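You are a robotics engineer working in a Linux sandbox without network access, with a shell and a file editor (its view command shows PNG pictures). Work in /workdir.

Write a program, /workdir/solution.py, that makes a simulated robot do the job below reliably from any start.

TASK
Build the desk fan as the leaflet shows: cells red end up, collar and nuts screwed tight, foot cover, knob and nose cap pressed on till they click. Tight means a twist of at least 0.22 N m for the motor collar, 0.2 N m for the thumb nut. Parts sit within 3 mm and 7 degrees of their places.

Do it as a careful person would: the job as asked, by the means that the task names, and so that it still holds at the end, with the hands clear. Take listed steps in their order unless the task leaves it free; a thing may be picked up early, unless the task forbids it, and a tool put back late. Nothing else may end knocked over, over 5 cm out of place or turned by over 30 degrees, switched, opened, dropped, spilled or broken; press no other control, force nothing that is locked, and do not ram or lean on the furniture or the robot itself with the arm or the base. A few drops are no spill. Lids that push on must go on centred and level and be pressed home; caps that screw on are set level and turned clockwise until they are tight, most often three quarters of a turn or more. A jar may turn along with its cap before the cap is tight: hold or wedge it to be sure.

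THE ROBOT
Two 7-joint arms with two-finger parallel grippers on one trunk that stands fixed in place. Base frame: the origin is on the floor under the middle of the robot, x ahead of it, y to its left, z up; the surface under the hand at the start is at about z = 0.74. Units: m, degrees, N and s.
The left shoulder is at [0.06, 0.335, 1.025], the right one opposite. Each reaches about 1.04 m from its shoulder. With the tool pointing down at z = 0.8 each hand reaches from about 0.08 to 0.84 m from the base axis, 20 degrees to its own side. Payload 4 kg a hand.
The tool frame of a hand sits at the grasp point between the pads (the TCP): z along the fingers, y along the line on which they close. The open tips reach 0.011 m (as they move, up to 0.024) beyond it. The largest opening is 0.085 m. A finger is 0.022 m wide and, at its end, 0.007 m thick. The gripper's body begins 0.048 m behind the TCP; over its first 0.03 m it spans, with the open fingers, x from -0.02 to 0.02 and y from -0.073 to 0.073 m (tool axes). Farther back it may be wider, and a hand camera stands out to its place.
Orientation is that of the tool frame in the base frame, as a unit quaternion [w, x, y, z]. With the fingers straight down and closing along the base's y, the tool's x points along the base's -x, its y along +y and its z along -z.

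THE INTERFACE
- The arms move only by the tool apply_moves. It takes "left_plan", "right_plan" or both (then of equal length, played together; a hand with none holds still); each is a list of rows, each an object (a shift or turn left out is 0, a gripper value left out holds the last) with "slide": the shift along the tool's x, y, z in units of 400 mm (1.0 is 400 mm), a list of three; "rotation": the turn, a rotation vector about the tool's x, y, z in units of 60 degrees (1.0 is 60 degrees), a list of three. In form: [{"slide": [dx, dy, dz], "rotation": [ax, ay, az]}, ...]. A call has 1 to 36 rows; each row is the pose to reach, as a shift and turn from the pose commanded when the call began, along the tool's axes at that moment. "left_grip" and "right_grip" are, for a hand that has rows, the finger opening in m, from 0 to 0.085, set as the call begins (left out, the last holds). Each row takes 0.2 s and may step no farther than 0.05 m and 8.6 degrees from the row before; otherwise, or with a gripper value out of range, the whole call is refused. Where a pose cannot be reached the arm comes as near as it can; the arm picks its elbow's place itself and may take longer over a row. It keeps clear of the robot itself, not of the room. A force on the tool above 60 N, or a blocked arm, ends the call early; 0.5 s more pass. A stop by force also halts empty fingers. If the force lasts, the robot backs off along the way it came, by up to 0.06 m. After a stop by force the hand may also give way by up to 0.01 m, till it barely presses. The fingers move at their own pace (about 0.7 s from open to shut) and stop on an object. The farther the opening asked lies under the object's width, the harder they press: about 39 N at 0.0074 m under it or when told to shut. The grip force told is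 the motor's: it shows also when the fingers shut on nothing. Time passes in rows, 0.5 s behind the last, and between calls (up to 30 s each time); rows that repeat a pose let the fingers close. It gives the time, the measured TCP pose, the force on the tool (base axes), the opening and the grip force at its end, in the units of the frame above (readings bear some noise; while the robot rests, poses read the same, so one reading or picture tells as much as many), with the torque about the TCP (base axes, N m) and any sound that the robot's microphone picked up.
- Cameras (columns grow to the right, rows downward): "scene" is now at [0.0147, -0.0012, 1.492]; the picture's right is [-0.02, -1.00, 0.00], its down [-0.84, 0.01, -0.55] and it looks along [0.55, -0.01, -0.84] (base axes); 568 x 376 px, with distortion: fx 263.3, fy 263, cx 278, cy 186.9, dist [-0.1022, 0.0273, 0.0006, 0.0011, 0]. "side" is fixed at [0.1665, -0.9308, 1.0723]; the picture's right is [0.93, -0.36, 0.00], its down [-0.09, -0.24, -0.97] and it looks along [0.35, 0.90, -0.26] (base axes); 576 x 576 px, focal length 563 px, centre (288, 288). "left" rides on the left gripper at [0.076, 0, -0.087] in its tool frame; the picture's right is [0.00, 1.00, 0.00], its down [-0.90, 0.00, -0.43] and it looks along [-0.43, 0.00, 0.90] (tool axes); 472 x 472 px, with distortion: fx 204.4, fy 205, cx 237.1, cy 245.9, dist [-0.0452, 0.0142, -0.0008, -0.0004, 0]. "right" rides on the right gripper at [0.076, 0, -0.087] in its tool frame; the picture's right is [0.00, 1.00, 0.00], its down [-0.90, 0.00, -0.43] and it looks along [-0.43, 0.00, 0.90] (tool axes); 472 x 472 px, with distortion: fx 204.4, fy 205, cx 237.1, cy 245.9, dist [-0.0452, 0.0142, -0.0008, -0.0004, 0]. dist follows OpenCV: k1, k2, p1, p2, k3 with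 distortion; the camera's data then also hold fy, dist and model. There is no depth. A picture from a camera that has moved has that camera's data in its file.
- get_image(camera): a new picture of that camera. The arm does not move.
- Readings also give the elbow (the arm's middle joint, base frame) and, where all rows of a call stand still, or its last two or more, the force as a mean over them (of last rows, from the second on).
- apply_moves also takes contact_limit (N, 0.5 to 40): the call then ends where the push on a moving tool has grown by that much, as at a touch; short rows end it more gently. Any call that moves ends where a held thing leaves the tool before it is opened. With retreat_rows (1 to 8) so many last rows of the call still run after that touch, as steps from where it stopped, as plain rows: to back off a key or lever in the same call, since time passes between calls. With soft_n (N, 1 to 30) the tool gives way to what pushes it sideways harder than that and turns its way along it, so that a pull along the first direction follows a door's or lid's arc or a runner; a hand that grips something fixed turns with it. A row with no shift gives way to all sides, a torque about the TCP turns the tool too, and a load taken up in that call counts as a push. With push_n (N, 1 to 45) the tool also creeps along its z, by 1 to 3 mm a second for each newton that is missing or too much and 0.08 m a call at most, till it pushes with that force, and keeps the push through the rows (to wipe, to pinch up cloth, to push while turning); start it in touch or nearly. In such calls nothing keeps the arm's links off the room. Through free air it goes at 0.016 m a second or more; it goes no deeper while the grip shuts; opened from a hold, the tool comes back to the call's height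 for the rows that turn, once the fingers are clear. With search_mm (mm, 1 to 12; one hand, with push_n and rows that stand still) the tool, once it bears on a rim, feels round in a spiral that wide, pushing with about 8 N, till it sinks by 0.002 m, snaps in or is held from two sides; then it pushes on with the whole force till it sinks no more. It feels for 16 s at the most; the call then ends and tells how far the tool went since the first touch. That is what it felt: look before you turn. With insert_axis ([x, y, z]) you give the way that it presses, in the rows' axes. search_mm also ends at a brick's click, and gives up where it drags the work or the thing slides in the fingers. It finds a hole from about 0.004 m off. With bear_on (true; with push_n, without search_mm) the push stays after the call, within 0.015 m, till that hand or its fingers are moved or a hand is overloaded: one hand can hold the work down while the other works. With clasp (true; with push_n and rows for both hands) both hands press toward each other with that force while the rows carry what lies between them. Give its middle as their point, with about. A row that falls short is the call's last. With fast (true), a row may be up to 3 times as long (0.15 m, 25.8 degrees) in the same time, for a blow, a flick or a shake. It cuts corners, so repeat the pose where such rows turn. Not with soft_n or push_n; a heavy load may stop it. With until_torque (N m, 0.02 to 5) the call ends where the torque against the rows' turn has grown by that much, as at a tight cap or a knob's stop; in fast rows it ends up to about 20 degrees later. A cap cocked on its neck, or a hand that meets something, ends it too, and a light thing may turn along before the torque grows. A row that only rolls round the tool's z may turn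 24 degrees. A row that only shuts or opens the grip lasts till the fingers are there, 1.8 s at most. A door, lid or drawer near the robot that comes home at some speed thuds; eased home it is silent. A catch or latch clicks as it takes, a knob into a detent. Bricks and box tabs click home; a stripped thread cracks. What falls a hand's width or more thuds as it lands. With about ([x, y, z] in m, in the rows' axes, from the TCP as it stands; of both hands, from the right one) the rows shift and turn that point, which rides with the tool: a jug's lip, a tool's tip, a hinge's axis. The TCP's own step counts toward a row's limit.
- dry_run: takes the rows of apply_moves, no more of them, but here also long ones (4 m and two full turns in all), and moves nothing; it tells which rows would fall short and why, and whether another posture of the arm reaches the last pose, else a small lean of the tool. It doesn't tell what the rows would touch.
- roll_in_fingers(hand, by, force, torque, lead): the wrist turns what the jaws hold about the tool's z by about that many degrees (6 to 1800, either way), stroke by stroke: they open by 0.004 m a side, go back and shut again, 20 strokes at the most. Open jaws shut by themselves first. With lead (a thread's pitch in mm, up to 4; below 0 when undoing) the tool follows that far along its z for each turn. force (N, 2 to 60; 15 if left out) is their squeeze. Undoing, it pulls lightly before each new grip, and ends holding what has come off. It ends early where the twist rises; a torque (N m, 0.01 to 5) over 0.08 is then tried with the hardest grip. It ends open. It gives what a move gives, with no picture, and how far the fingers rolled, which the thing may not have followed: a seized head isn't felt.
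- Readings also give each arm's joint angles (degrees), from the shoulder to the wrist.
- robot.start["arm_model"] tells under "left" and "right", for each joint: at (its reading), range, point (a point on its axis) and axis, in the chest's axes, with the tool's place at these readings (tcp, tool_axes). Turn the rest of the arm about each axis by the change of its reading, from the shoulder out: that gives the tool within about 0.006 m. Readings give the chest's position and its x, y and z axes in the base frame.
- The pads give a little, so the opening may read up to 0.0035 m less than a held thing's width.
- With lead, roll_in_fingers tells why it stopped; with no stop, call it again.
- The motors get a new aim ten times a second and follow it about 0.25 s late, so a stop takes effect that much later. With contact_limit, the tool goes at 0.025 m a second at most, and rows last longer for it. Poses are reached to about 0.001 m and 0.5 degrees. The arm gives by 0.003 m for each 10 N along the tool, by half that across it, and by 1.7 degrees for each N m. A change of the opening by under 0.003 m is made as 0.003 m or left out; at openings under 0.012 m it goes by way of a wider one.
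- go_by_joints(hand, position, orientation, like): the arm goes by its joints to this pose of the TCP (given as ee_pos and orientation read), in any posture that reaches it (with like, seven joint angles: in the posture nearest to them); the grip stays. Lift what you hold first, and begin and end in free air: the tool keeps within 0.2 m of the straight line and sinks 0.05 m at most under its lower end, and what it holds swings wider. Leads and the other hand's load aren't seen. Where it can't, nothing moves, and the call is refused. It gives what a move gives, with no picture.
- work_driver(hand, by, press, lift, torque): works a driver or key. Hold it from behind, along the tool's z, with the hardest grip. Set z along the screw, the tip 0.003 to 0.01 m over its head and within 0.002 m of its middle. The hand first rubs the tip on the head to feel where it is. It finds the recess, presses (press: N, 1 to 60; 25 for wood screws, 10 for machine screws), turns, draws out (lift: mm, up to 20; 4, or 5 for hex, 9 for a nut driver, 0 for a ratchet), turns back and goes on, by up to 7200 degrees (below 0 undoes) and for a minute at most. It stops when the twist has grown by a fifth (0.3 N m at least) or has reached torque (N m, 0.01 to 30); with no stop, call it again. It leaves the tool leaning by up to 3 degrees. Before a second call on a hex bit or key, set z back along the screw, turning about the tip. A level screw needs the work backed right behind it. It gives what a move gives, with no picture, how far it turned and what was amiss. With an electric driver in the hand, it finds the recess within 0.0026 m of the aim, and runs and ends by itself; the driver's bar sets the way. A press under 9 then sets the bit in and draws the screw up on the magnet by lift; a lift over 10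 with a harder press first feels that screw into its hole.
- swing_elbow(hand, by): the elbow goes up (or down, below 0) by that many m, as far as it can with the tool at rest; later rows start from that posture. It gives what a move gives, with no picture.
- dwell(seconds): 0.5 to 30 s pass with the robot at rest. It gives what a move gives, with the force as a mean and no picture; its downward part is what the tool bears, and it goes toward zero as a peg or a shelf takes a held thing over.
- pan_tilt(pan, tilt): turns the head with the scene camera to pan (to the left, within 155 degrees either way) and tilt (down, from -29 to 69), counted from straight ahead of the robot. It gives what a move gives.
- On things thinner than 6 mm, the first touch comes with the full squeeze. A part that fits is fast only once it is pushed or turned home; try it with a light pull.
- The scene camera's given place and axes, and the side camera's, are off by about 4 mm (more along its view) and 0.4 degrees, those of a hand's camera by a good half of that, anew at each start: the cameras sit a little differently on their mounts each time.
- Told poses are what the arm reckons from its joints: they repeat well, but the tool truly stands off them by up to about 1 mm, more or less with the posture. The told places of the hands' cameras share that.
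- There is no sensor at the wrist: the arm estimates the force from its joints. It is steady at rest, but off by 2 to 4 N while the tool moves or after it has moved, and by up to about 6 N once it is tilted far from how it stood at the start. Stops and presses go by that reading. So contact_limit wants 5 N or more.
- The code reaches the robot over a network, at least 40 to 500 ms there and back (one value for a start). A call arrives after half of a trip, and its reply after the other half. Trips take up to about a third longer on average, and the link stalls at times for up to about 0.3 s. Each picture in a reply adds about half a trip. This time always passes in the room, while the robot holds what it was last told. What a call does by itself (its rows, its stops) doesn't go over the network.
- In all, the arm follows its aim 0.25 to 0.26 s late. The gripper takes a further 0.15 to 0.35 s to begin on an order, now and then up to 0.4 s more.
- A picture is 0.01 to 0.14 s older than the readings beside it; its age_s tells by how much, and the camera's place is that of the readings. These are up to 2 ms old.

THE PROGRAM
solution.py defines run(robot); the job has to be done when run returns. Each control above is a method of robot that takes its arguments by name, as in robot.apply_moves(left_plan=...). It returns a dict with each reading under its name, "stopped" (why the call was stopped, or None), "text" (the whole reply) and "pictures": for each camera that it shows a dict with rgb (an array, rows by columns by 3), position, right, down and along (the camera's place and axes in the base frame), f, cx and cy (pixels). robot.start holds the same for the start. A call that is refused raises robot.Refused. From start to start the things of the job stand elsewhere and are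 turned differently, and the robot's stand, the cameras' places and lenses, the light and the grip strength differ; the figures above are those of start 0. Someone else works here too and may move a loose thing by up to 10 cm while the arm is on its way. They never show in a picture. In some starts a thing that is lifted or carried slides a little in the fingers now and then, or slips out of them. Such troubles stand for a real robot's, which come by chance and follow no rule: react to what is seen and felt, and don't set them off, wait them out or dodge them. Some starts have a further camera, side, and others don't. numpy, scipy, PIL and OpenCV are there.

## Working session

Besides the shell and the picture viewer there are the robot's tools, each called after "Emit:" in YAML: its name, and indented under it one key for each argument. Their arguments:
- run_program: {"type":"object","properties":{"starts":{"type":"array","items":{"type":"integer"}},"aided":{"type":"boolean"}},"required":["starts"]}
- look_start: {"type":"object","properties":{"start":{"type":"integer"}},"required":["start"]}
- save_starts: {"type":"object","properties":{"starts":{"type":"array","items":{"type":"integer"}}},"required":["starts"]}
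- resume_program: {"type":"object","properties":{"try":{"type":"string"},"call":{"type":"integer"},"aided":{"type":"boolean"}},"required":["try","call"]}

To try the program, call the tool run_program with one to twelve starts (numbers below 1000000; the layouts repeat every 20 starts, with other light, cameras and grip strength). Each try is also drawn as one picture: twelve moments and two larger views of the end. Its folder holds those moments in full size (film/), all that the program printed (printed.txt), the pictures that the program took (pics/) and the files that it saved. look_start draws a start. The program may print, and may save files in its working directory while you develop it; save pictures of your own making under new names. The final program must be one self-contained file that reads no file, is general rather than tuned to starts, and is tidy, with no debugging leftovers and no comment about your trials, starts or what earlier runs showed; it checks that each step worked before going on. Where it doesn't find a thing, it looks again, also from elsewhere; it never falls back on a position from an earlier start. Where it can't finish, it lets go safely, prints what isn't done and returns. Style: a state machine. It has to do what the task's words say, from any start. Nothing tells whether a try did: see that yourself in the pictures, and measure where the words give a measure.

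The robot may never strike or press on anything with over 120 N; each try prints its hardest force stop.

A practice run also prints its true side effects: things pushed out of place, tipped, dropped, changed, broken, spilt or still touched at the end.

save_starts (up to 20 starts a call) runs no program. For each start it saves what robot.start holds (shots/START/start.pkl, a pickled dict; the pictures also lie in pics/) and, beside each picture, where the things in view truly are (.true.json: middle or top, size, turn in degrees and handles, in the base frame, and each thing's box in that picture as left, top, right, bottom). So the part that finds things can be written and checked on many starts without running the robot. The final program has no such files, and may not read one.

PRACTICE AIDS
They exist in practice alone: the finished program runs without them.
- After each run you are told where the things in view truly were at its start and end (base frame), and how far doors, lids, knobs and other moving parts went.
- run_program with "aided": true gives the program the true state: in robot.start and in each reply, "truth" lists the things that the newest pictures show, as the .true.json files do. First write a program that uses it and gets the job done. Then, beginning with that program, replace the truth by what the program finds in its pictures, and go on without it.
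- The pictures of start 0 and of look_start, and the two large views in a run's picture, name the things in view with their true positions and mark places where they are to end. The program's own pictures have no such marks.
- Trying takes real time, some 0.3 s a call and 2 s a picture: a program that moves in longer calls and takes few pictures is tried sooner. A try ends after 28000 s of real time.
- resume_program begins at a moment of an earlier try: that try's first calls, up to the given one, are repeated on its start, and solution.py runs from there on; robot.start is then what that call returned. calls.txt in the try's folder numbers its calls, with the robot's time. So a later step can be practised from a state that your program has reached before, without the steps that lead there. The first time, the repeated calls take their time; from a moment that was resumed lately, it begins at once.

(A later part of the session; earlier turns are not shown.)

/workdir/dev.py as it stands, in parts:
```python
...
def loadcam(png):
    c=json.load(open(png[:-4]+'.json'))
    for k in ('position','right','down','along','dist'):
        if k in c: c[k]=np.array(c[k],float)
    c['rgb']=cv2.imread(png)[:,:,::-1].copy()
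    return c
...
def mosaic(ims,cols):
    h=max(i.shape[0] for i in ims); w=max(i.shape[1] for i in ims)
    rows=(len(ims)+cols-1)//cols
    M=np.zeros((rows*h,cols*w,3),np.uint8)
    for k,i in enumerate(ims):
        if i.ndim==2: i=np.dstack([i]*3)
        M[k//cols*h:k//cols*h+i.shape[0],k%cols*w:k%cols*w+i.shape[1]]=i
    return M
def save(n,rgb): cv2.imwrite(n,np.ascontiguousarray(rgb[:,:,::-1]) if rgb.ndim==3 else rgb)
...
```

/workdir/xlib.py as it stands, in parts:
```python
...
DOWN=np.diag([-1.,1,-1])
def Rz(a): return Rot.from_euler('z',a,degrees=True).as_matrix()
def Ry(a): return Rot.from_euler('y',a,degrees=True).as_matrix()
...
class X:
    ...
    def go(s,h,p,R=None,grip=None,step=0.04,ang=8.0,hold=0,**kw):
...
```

View /workdir/v/a.png

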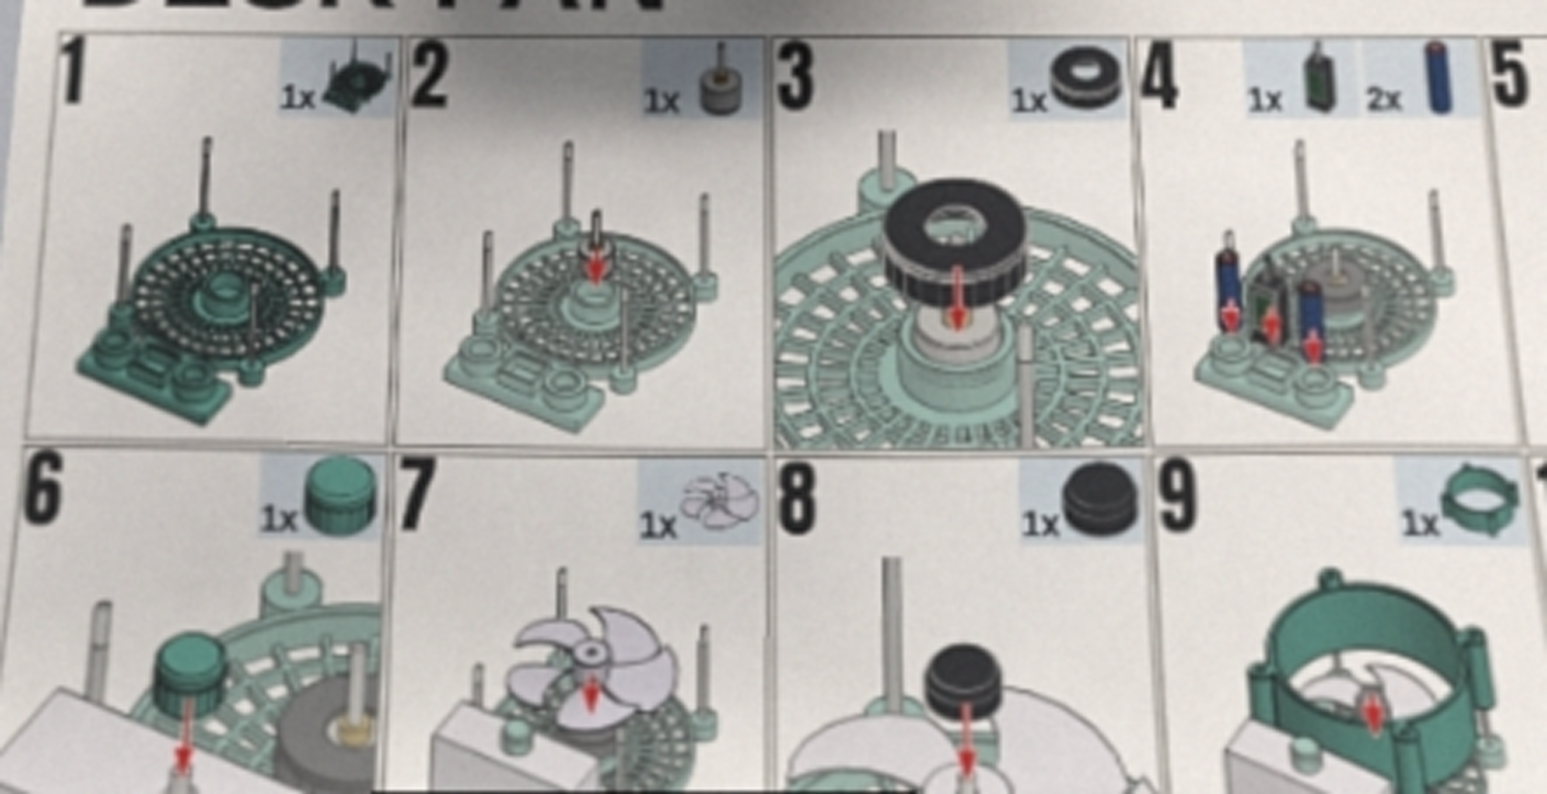

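View /workdir/v/d.png

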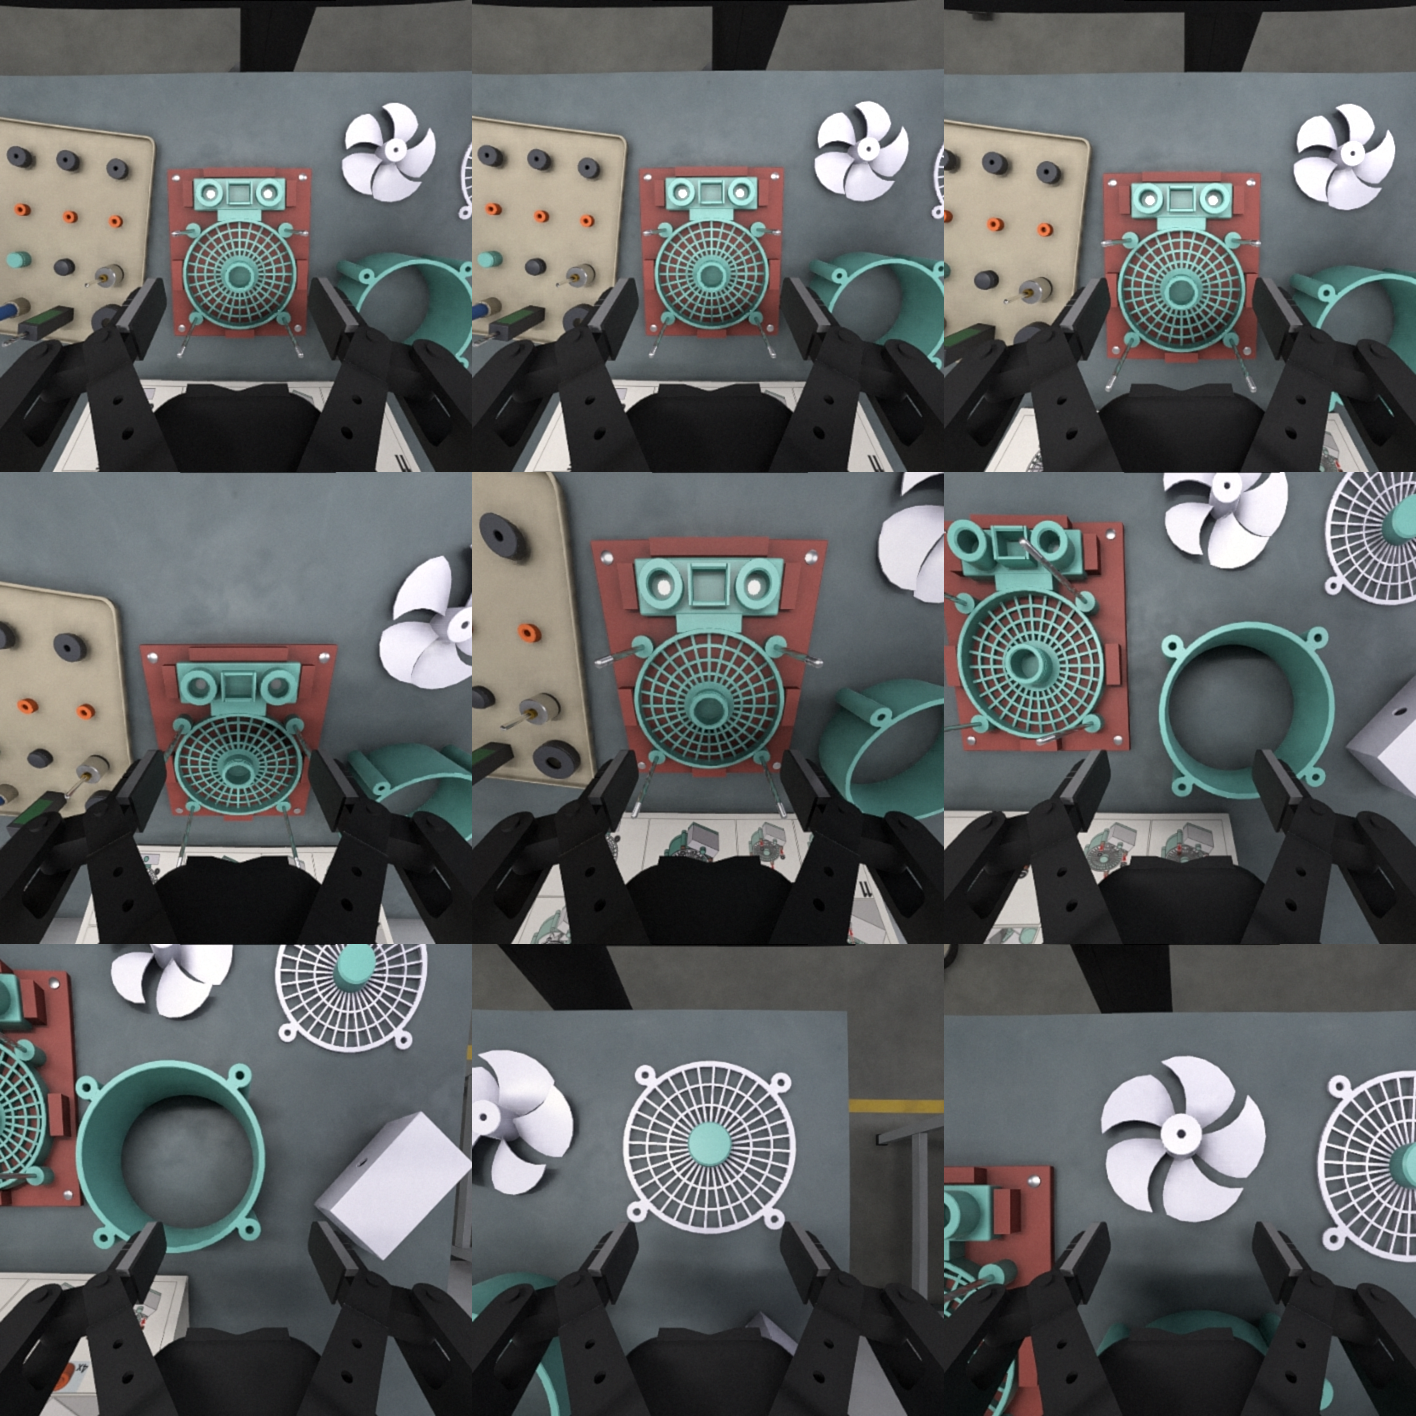

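View /workdir/v/e.png

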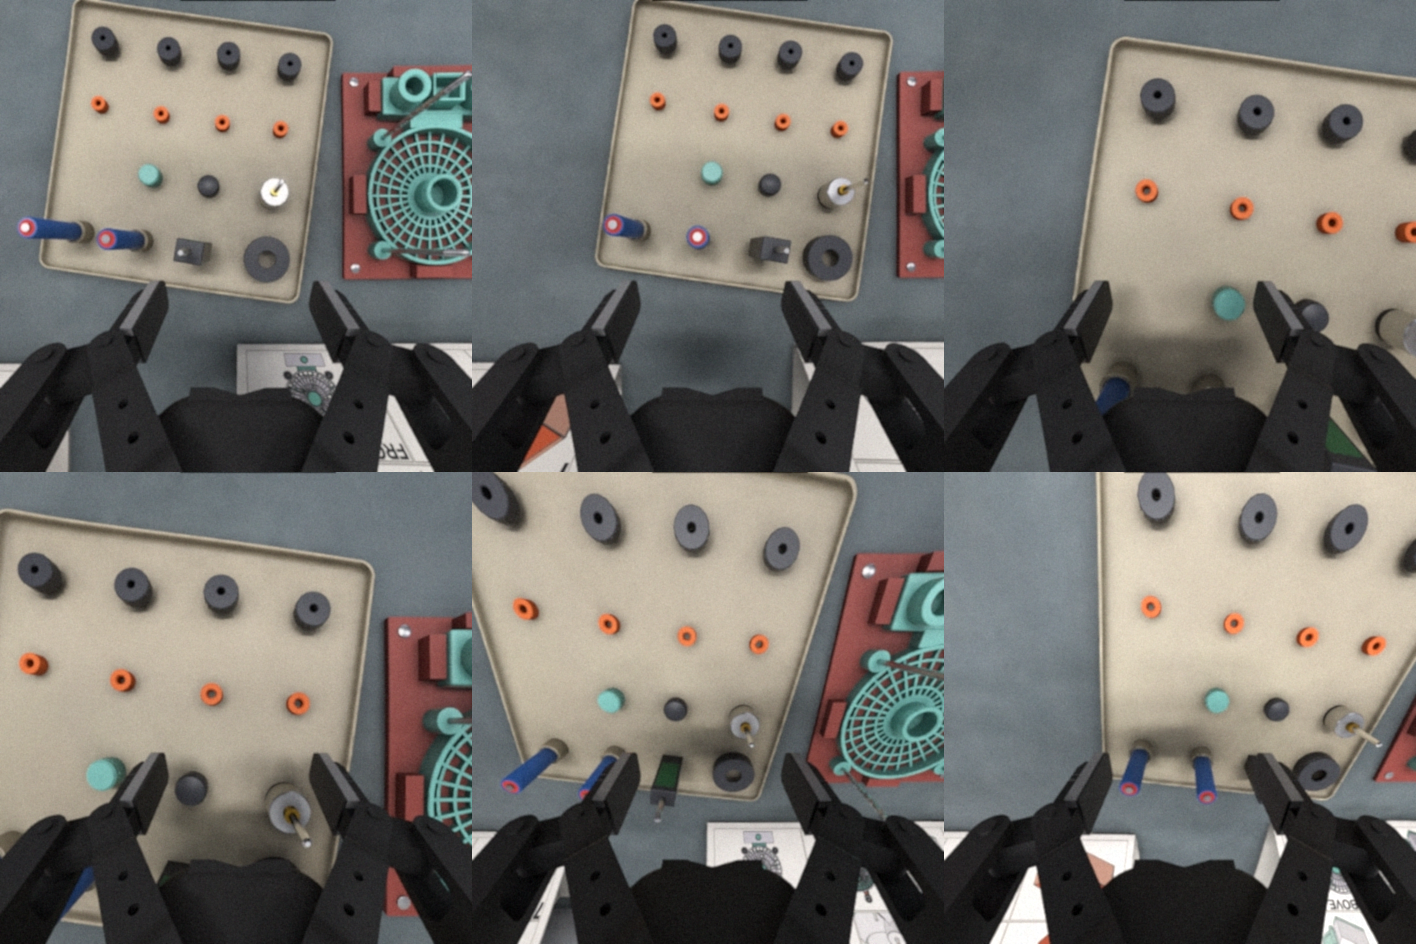

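```bash
cd /workdir; python3 -c "
from dev import *
P='runs/002_start0/pics/'
def cr(f,x0,y0,x1,y1,s=4): return cv2.resize(loadcam(P+f)['rgb'][::-1,::-1][y0:y1,x0:x1].copy(),None,fx=s,fy=s,interpolation=cv2.INTER_CUBIC)
a=cr('012_left.png',275,160,472,285,3.5); b=cr('017_left.png',135,300,345,440,3.5); c=cr('022_left.png',190,185,440,440,3)
d=cr('022_left.png',80,300,250,440,4.5)
save('v/a.png',mosaic([a,b,c,d],2))
"
```

```text
(no output)
```

View /workdir/v/a.png

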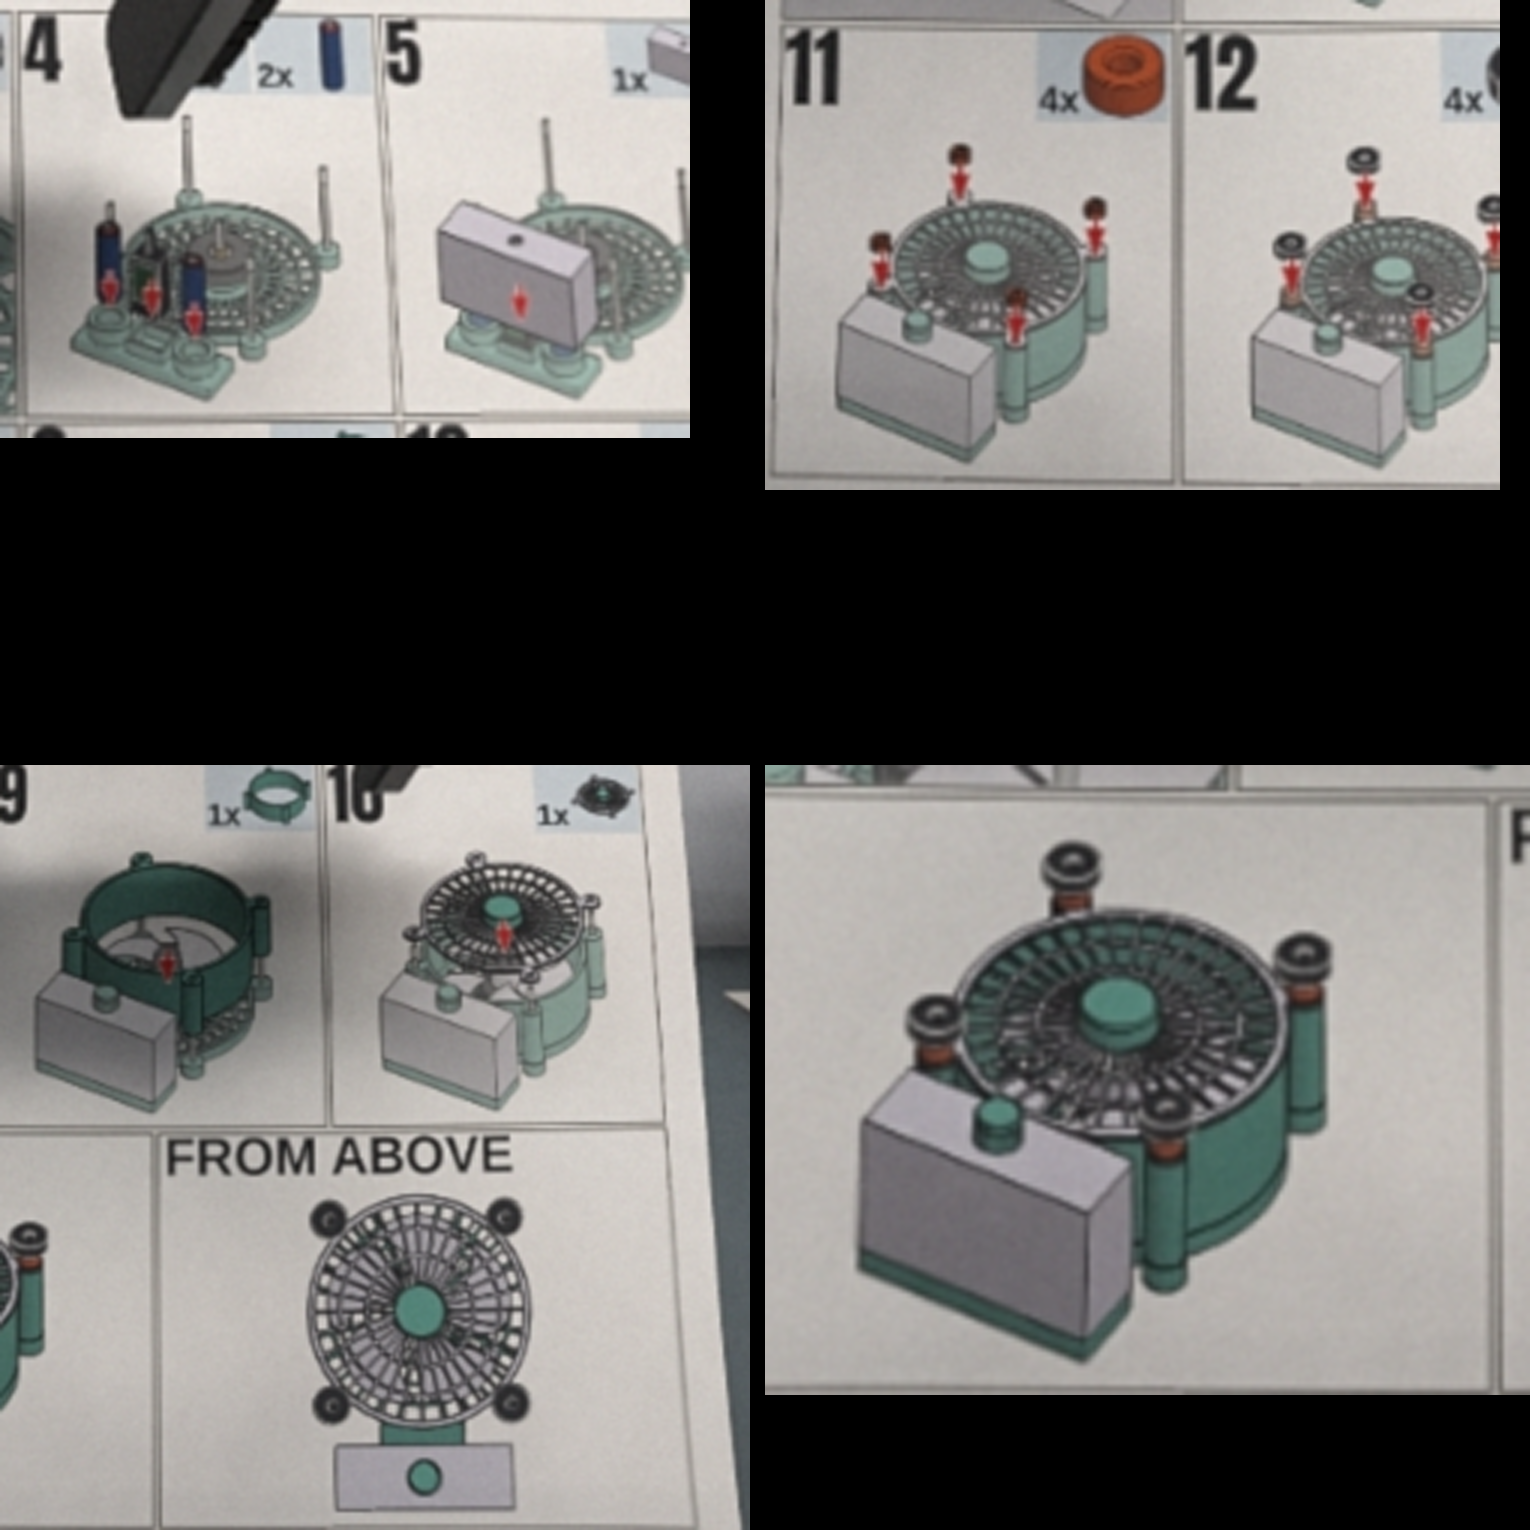

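```bash
cd /workdir; cat > e2.py <<'EOF'
def run(robot):
    x=X(robot)
    r=x.go('right',[0.40,-0.60,1.05],DOWN)
    C=np.array([0.565,-0.093,0.0])
    x.go('left',[0.55,-0.09,0.95],DOWN)
    def at(p,R,h='left'):
        r=x.go(h,p,R,hold=2); robot.get_image(camera=h)
        print(np.round(p,3),r[h+'_joint angles'],r.get(h+" joints allow a turn about the tool's z of"))
    for yaw in (0,30,-45,-90,-135,-180,-225):
        R=Rz(yaw)@DOWN
        at(C+[0,0,0.875]-R[:,0]*0.03,R)
    for yaw in (-135,-45,0):
        R=Rz(yaw)@DOWN
        at(C+[0,0,0.93]-R[:,0]*0.0,R)
    # oblique from the front
    at([0.47,-0.09,0.87],DOWN)
    at([0.52,-0.09,0.87],DOWN)
    at([0.44,-0.09,0.87],Ry(-25)@DOWN)
    at([0.43,-0.09,0.87],Ry(-50)@DOWN)
    at([0.42,-0.09,0.84],Ry(-60)@DOWN)
    x.go('left',[0.42,0.1,0.87],Ry(-50)@DOWN)
    at([0.35,0.105,0.83],Ry(-45)@DOWN)
    at([0.54,0.118,0.86],Ry(-50)@DOWN)
    at([0.37,0.285,0.83],Ry(-45)@DOWN)
    x.go('left',[0.5,0.3,0.92],DOWN)
    at([0.60,0.32,0.86],Rz(0)@DOWN)
    at([0.63,0.36,0.86],Rz(-90)@DOWN)
    at([0.66,0.35,0.84],Rz(-132)@DOWN)
    at([0.69,0.38,0.83],Rz(-132)@Ry(-15)@DOWN)
    x.go('left',[0.6,0.3,0.9],Rz(-60)@DOWN)
    at([0.59,0.27,0.84],Rz(40)@DOWN)
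    x.go('left',[0.45,0.3,1.05],DOWN)
    h='right'
    x.go(h,[0.5,-0.35,0.92],DOWN)
    at([0.56,-0.266,0.84],DOWN,h)
    at([0.54,-0.30,0.84],Ry(-30)@DOWN,h)
    at([0.57,-0.38,0.86],Ry(-40)@DOWN,h)
    at([0.50,-0.36,0.82],Ry(-40)@DOWN,h)
    at([0.39,-0.28,0.81],Ry(-40)@DOWN,h)
    at([0.44,-0.28,0.79],DOWN,h)
    x.go(h,[0.5,-0.35,0.92],DOWN)
    at([0.62,-0.34,0.86],Rz(90)@DOWN,h)
    at([0.62,-0.34,0.87],Rz(180)@DOWN,h)
EOF
cat xlib.py e2.py > solution.py
```

```text
(no output)
```

Emit:
run_program:
  starts: [0]

```text
start 0: the program ran to its end; ended at 76 s after 70 calls; force stops 0; side effects: none; picture: runs/003_start0/film.png
truly, at the start (base frame, m): desk fan motor middle [0.561, -0.266, 0.772], turned -100.0 degrees; blue cell middle [0.609, -0.409, 0.776], turned -93.0 degrees; blue cell middle [0.6, -0.476, 0.776], turned -101.0 degrees; speed switch middle [0.619, -0.344, 0.784], turned -99.0 degrees; white fan rotor middle [0.402, 0.105, 0.75], turned -71.0 degrees; fan drum middle [0.608, 0.118, 0.768], turned -87.0 degrees; front guard middle [0.422, 0.285, 0.747], turned -93.0 degrees; orange bush middle [0.488, -0.257, 0.748], turned -96.0 degrees; orange bush middle [0.481, -0.32, 0.748], turned -95.0 degrees; orange bush middle [0.471, -0.387, 0.748], turned -99.0 degrees; orange bush middle [0.458, -0.457, 0.748], turned -99.0 degrees; motor collar middle [0.629, -0.273, 0.751], turned -99.0 degrees; foot cover middle [0.632, 0.317, 0.76], turned -42.0 degrees; speed knob middle [0.54, -0.397, 0.751], turned -104.0 degrees; nose cap middle [0.551, -0.335, 0.75], turned -93.0 degrees; thumb nut middle [0.421, -0.247, 0.75], turned -93.0 degrees
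truly, at the end (base frame, m): desk fan motor middle [0.561, -0.266, 0.772], turned -100.0 degrees; blue cell middle [0.609, -0.409, 0.776], turned -93.0 degrees; blue cell middle [0.6, -0.476, 0.776], turned -101.0 degrees; speed switch middle [0.619, -0.344, 0.784], turned -99.0 degrees; white fan rotor middle [0.402, 0.105, 0.75], turned -71.0 degrees; fan drum middle [0.611, 0.173, 0.768], turned -86.0 degrees; front guard middle [0.422, 0.285, 0.747], turned -93.0 degrees; orange bush middle [0.488, -0.257, 0.748], turned -96.0 degrees; orange bush middle [0.481, -0.32, 0.748], turned -95.0 degrees; orange bush middle [0.471, -0.387, 0.748], turned -99.0 degrees; orange bush middle [0.458, -0.457, 0.748], turned -99.0 degrees; motor collar middle [0.629, -0.273, 0.751], turned -99.0 degrees; foot cover middle [0.632, 0.317, 0.76], turned -42.0 degrees; speed knob middle [0.54, -0.397, 0.751], turned -104.0 degrees; nose cap middle [0.551, -0.335, 0.75], turned -93.0 degrees; thumb nut middle [0.421, -0.247, 0.75], turned -93.0 degrees
[ 0.544 -0.072  0.875] [27.0, 80.2, -100.5, 34.0, 93.2, 103.6, 175.3] [0.0, -350.0]
  go left [ 0.565 -0.093  0.93 ] err [ 0.0137 -0.0209 -0.0552] None
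[ 0.565 -0.093  0.93 ] [26.7, 80.3, -100.5, 34.8, 93.0, 103.6, 175.4] [0.0, -350.0]
[ 0.565 -0.093  0.93 ] [23.9, 75.5, -100.7, 39.0, 88.8, 107.5, 160.9] [10.0, -340.0]
[ 0.565 -0.093  0.93 ] [24.2, 73.2, -92.5, 37.8, 81.7, 104.9, 116.5] [50.0, -290.0]
[ 0.47 -0.09  0.87] [17.3, 77.5, -95.4, 68.1, 80.1, 99.3, 93.1] [80.0, -340.0]
[ 0.52 -0.09  0.87] [18.6, 77.9, -94.1, 57.4, 82.0, 99.8, 102.8] [70.0, -280.0]
[ 0.44 -0.09  0.87] [21.0, 71.6, -87.4, 93.2, 94.9, 96.5, 67.5] [100.0, -240.0]
[ 0.43 -0.09  0.87] [34.5, 65.5, -67.4, 105.8, 106.1, 99.2, 43.5] [130.0, -220.0]
[ 0.42 -0.09  0.84] [44.9, 66.7, -52.7, 108.6, 109.3, 99.9, 29.7] [150.0, -210.0]
[0.35  0.105 0.83 ] [31.5, 59.2, -62.8, 145.0, 99.8, 94.6, 7.8] [170.0, -180.0]
[0.54  0.118 0.86 ] [1.7, 54.5, -58.6, 128.7, 120.5, 77.0, 42.5] [210.0, -240.0]
  go left [0.37  0.285 0.83 ] err [ 0.1006 -0.0977  0.0182] None
[0.37  0.285 0.83 ] [-8.0, 78.7, -86.0, 145.0, 120.0, 113.1, 47.0] [140.0, -220.0]
[0.6  0.32 0.86] [-32.1, 77.3, -95.5, 80.5, 78.6, 97.7, 130.0] [40.0, -360.0]
  go left [0.63 0.36 0.86] err [-0.0161 -0.0209 -0.0002] None
[0.63 0.36 0.86] [-31.0, 85.3, -107.6, 77.4, 89.3, 108.1, 175.4] [0.0, -350.0]
  go left [0.66 0.35 0.84] err [-0.0462 -0.0108  0.0198] None
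[0.66 0.35 0.84] [-31.0, 85.3, -107.6, 77.4, 89.3, 108.1, 175.3] [0.0, -350.0]
  go left [0.69 0.38 0.83] err [-0.0762 -0.0408  0.0298] None
[0.69 0.38 0.83] [-31.0, 85.3, -107.6, 77.4, 89.3, 108.1, 175.3] [0.0, -350.0]
  go left [0.6 0.3 0.9] err [ 0.0137  0.0379 -0.039 ] None
[0.59 0.27 0.84] [-27.8, 76.4, -90.9, 83.2, 76.7, 92.6, 84.4] [90.0, -350.0]
[ 0.56  -0.266  0.84 ] [32.5, 44.2, 42.6, 92.5, -34.2, 57.1, -158.8] [40.0, -360.0]
[ 0.54 -0.3   0.84] [-9.3, 30.0, -18.9, 127.3, -62.5, -13.2, -119.5] [70.0, -360.0]
[ 0.57 -0.38  0.86] [-37.2, 35.8, -38.0, 129.6, -33.3, -24.1, -132.0] [120.0, -360.0]
[ 0.5  -0.36  0.82] [-37.3, 43.6, -42.2, 143.7, -26.9, -44.8, -138.6] [100.0, -360.0]
  go right [ 0.39 -0.28  0.81] err [ 0.1004 -0.0738  0.0087] None
[ 0.39 -0.28  0.81] [-45.5, 53.3, -58.8, 145.1, -39.0, -55.6, -123.4] [100.0, -300.0]
[ 0.44 -0.28  0.79] [-29.2, 48.8, -56.2, 116.2, -123.3, -48.3, -60.8] [160.0, -250.0]
[ 0.62 -0.34  0.86] [-31.9, 66.0, -75.6, 75.8, -116.9, -83.1, 50.9] [260.0, -130.0]
[ 0.62 -0.34  0.87] [-32.6, 71.5, -86.6, 75.1, -108.9, -91.5, 137.4] [350.0, -40.0]
```

```bash
cd /workdir; head -20 runs/003_start0/printed.txt; ls runs/003_start0/pics/*.png | xargs -n1 basename | tr '\n' ' '; python3 -c "
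from dev import *
import glob
fs=sorted(glob.glob('runs/003_start0/pics/*_left.png'))[1:]
ims=[]
for f in fs:
    i=loadcam(f)['rgb'].copy(); cv2.putText(i,f[-12:-9],(5,20),0,0.7,(255,255,0),2); ims.append(i)
save('v/a.png',mosaic([ims[k] for k in (0,2,5,7,10,11,12,13,14)],3))
save('v/b.png',mosaic(ims[15:],3))
fs=sorted(glob.glob('runs/003_start0/pics/*_right.png'))[1:]
ims=[]
for f in fs:
    i=loadcam(f)['rgb'].copy(); cv2.putText(i,f[-13:-10],(5,20),0,0.7,(255,255,0),2); ims.append(i)
save('v/c.png',mosaic(ims,4))
"
```

```text
[ 0.595 -0.093  0.875] [30.3, 64.6, -32.3, 34.8, 29.0, 85.2, 131.8] [50.0, -320.0]
[ 0.591 -0.078  0.875] [29.3, 61.4, -27.8, 41.0, 24.6, 81.5, 102.8] [80.0, -300.0]
[ 0.586 -0.114  0.875] [32.2, 67.2, -37.5, 30.3, 34.0, 88.3, 175.1] [0.0, -360.0]
  go left [ 0.565 -0.123  0.875] err [ 0.0156  0.0073 -0.0006] None
[ 0.565 -0.123  0.875] [27.4, 79.7, -98.3, 32.6, 91.0, 103.0, 175.4] [0.0, -350.0]
  go left [ 0.5438 -0.1142  0.875 ] err [ 0.0367 -0.0017 -0.0003] None
[ 0.544 -0.114  0.875] [27.5, 80.2, -100.6, 32.6, 93.3, 103.8, 175.9] [0.0, -350.0]
  go left [ 0.535 -0.093  0.875] err [ 0.0445 -0.0216 -0.0003] None
[ 0.535 -0.093  0.875] [26.9, 80.2, -100.5, 34.2, 93.2, 103.6, 175.3] [0.0, -350.0]
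  go left [ 0.5438 -0.0718  0.875 ] err [ 0.036  -0.0433 -0.0005] None
[ 0.544 -0.072  0.875] [27.0, 80.2, -100.5, 34.0, 93.2, 103.6, 175.3] [0.0, -350.0]
  go left [ 0.565 -0.093  0.93 ] err [ 0.0137 -0.0209 -0.0552] None
[ 0.565 -0.093  0.93 ] [26.7, 80.3, -100.5, 34.8, 93.0, 103.6, 175.4] [0.0, -350.0]
[ 0.565 -0.093  0.93 ] [23.9, 75.5, -100.7, 39.0, 88.8, 107.5, 160.9] [10.0, -340.0]
[ 0.565 -0.093  0.93 ] [24.2, 73.2, -92.5, 37.8, 81.7, 104.9, 116.5] [50.0, -290.0]
[ 0.47 -0.09  0.87] [17.3, 77.5, -95.4, 68.1, 80.1, 99.3, 93.1] [80.0, -340.0]
[ 0.52 -0.09  0.87] [18.6, 77.9, -94.1, 57.4, 82.0, 99.8, 102.8] [70.0, -280.0]
[ 0.44 -0.09  0.87] [21.0, 71.6, -87.4, 93.2, 94.9, 96.5, 67.5] [100.0, -240.0]
[ 0.43 -0.09  0.87] [34.5, 65.5, -67.4, 105.8, 106.1, 99.2, 43.5] [130.0, -220.0]
[ 0.42 -0.09  0.84] [44.9, 66.7, -52.7, 108.6, 109.3, 99.9, 29.7] [150.0, -210.0]
000_left.png 000_right.png 000_scene.png 000_side.png 005_left.png 007_left.png 009_left.png 012_left.png 014_left.png 016_left.png 018_left.png 021_left.png 023_left.png 025_left.png 028_left.png 030_left.png 032_left.png 035_left.png 037_left.png 041_left.png 043_left.png 046_left.png 049_left.png 052_left.png 054_left.png 056_left.png 060_left.png 065_right.png 067_right.png 069_right.png 072_right.png 074_right.png 076_right.png 080_right.png 083_right.png 
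```

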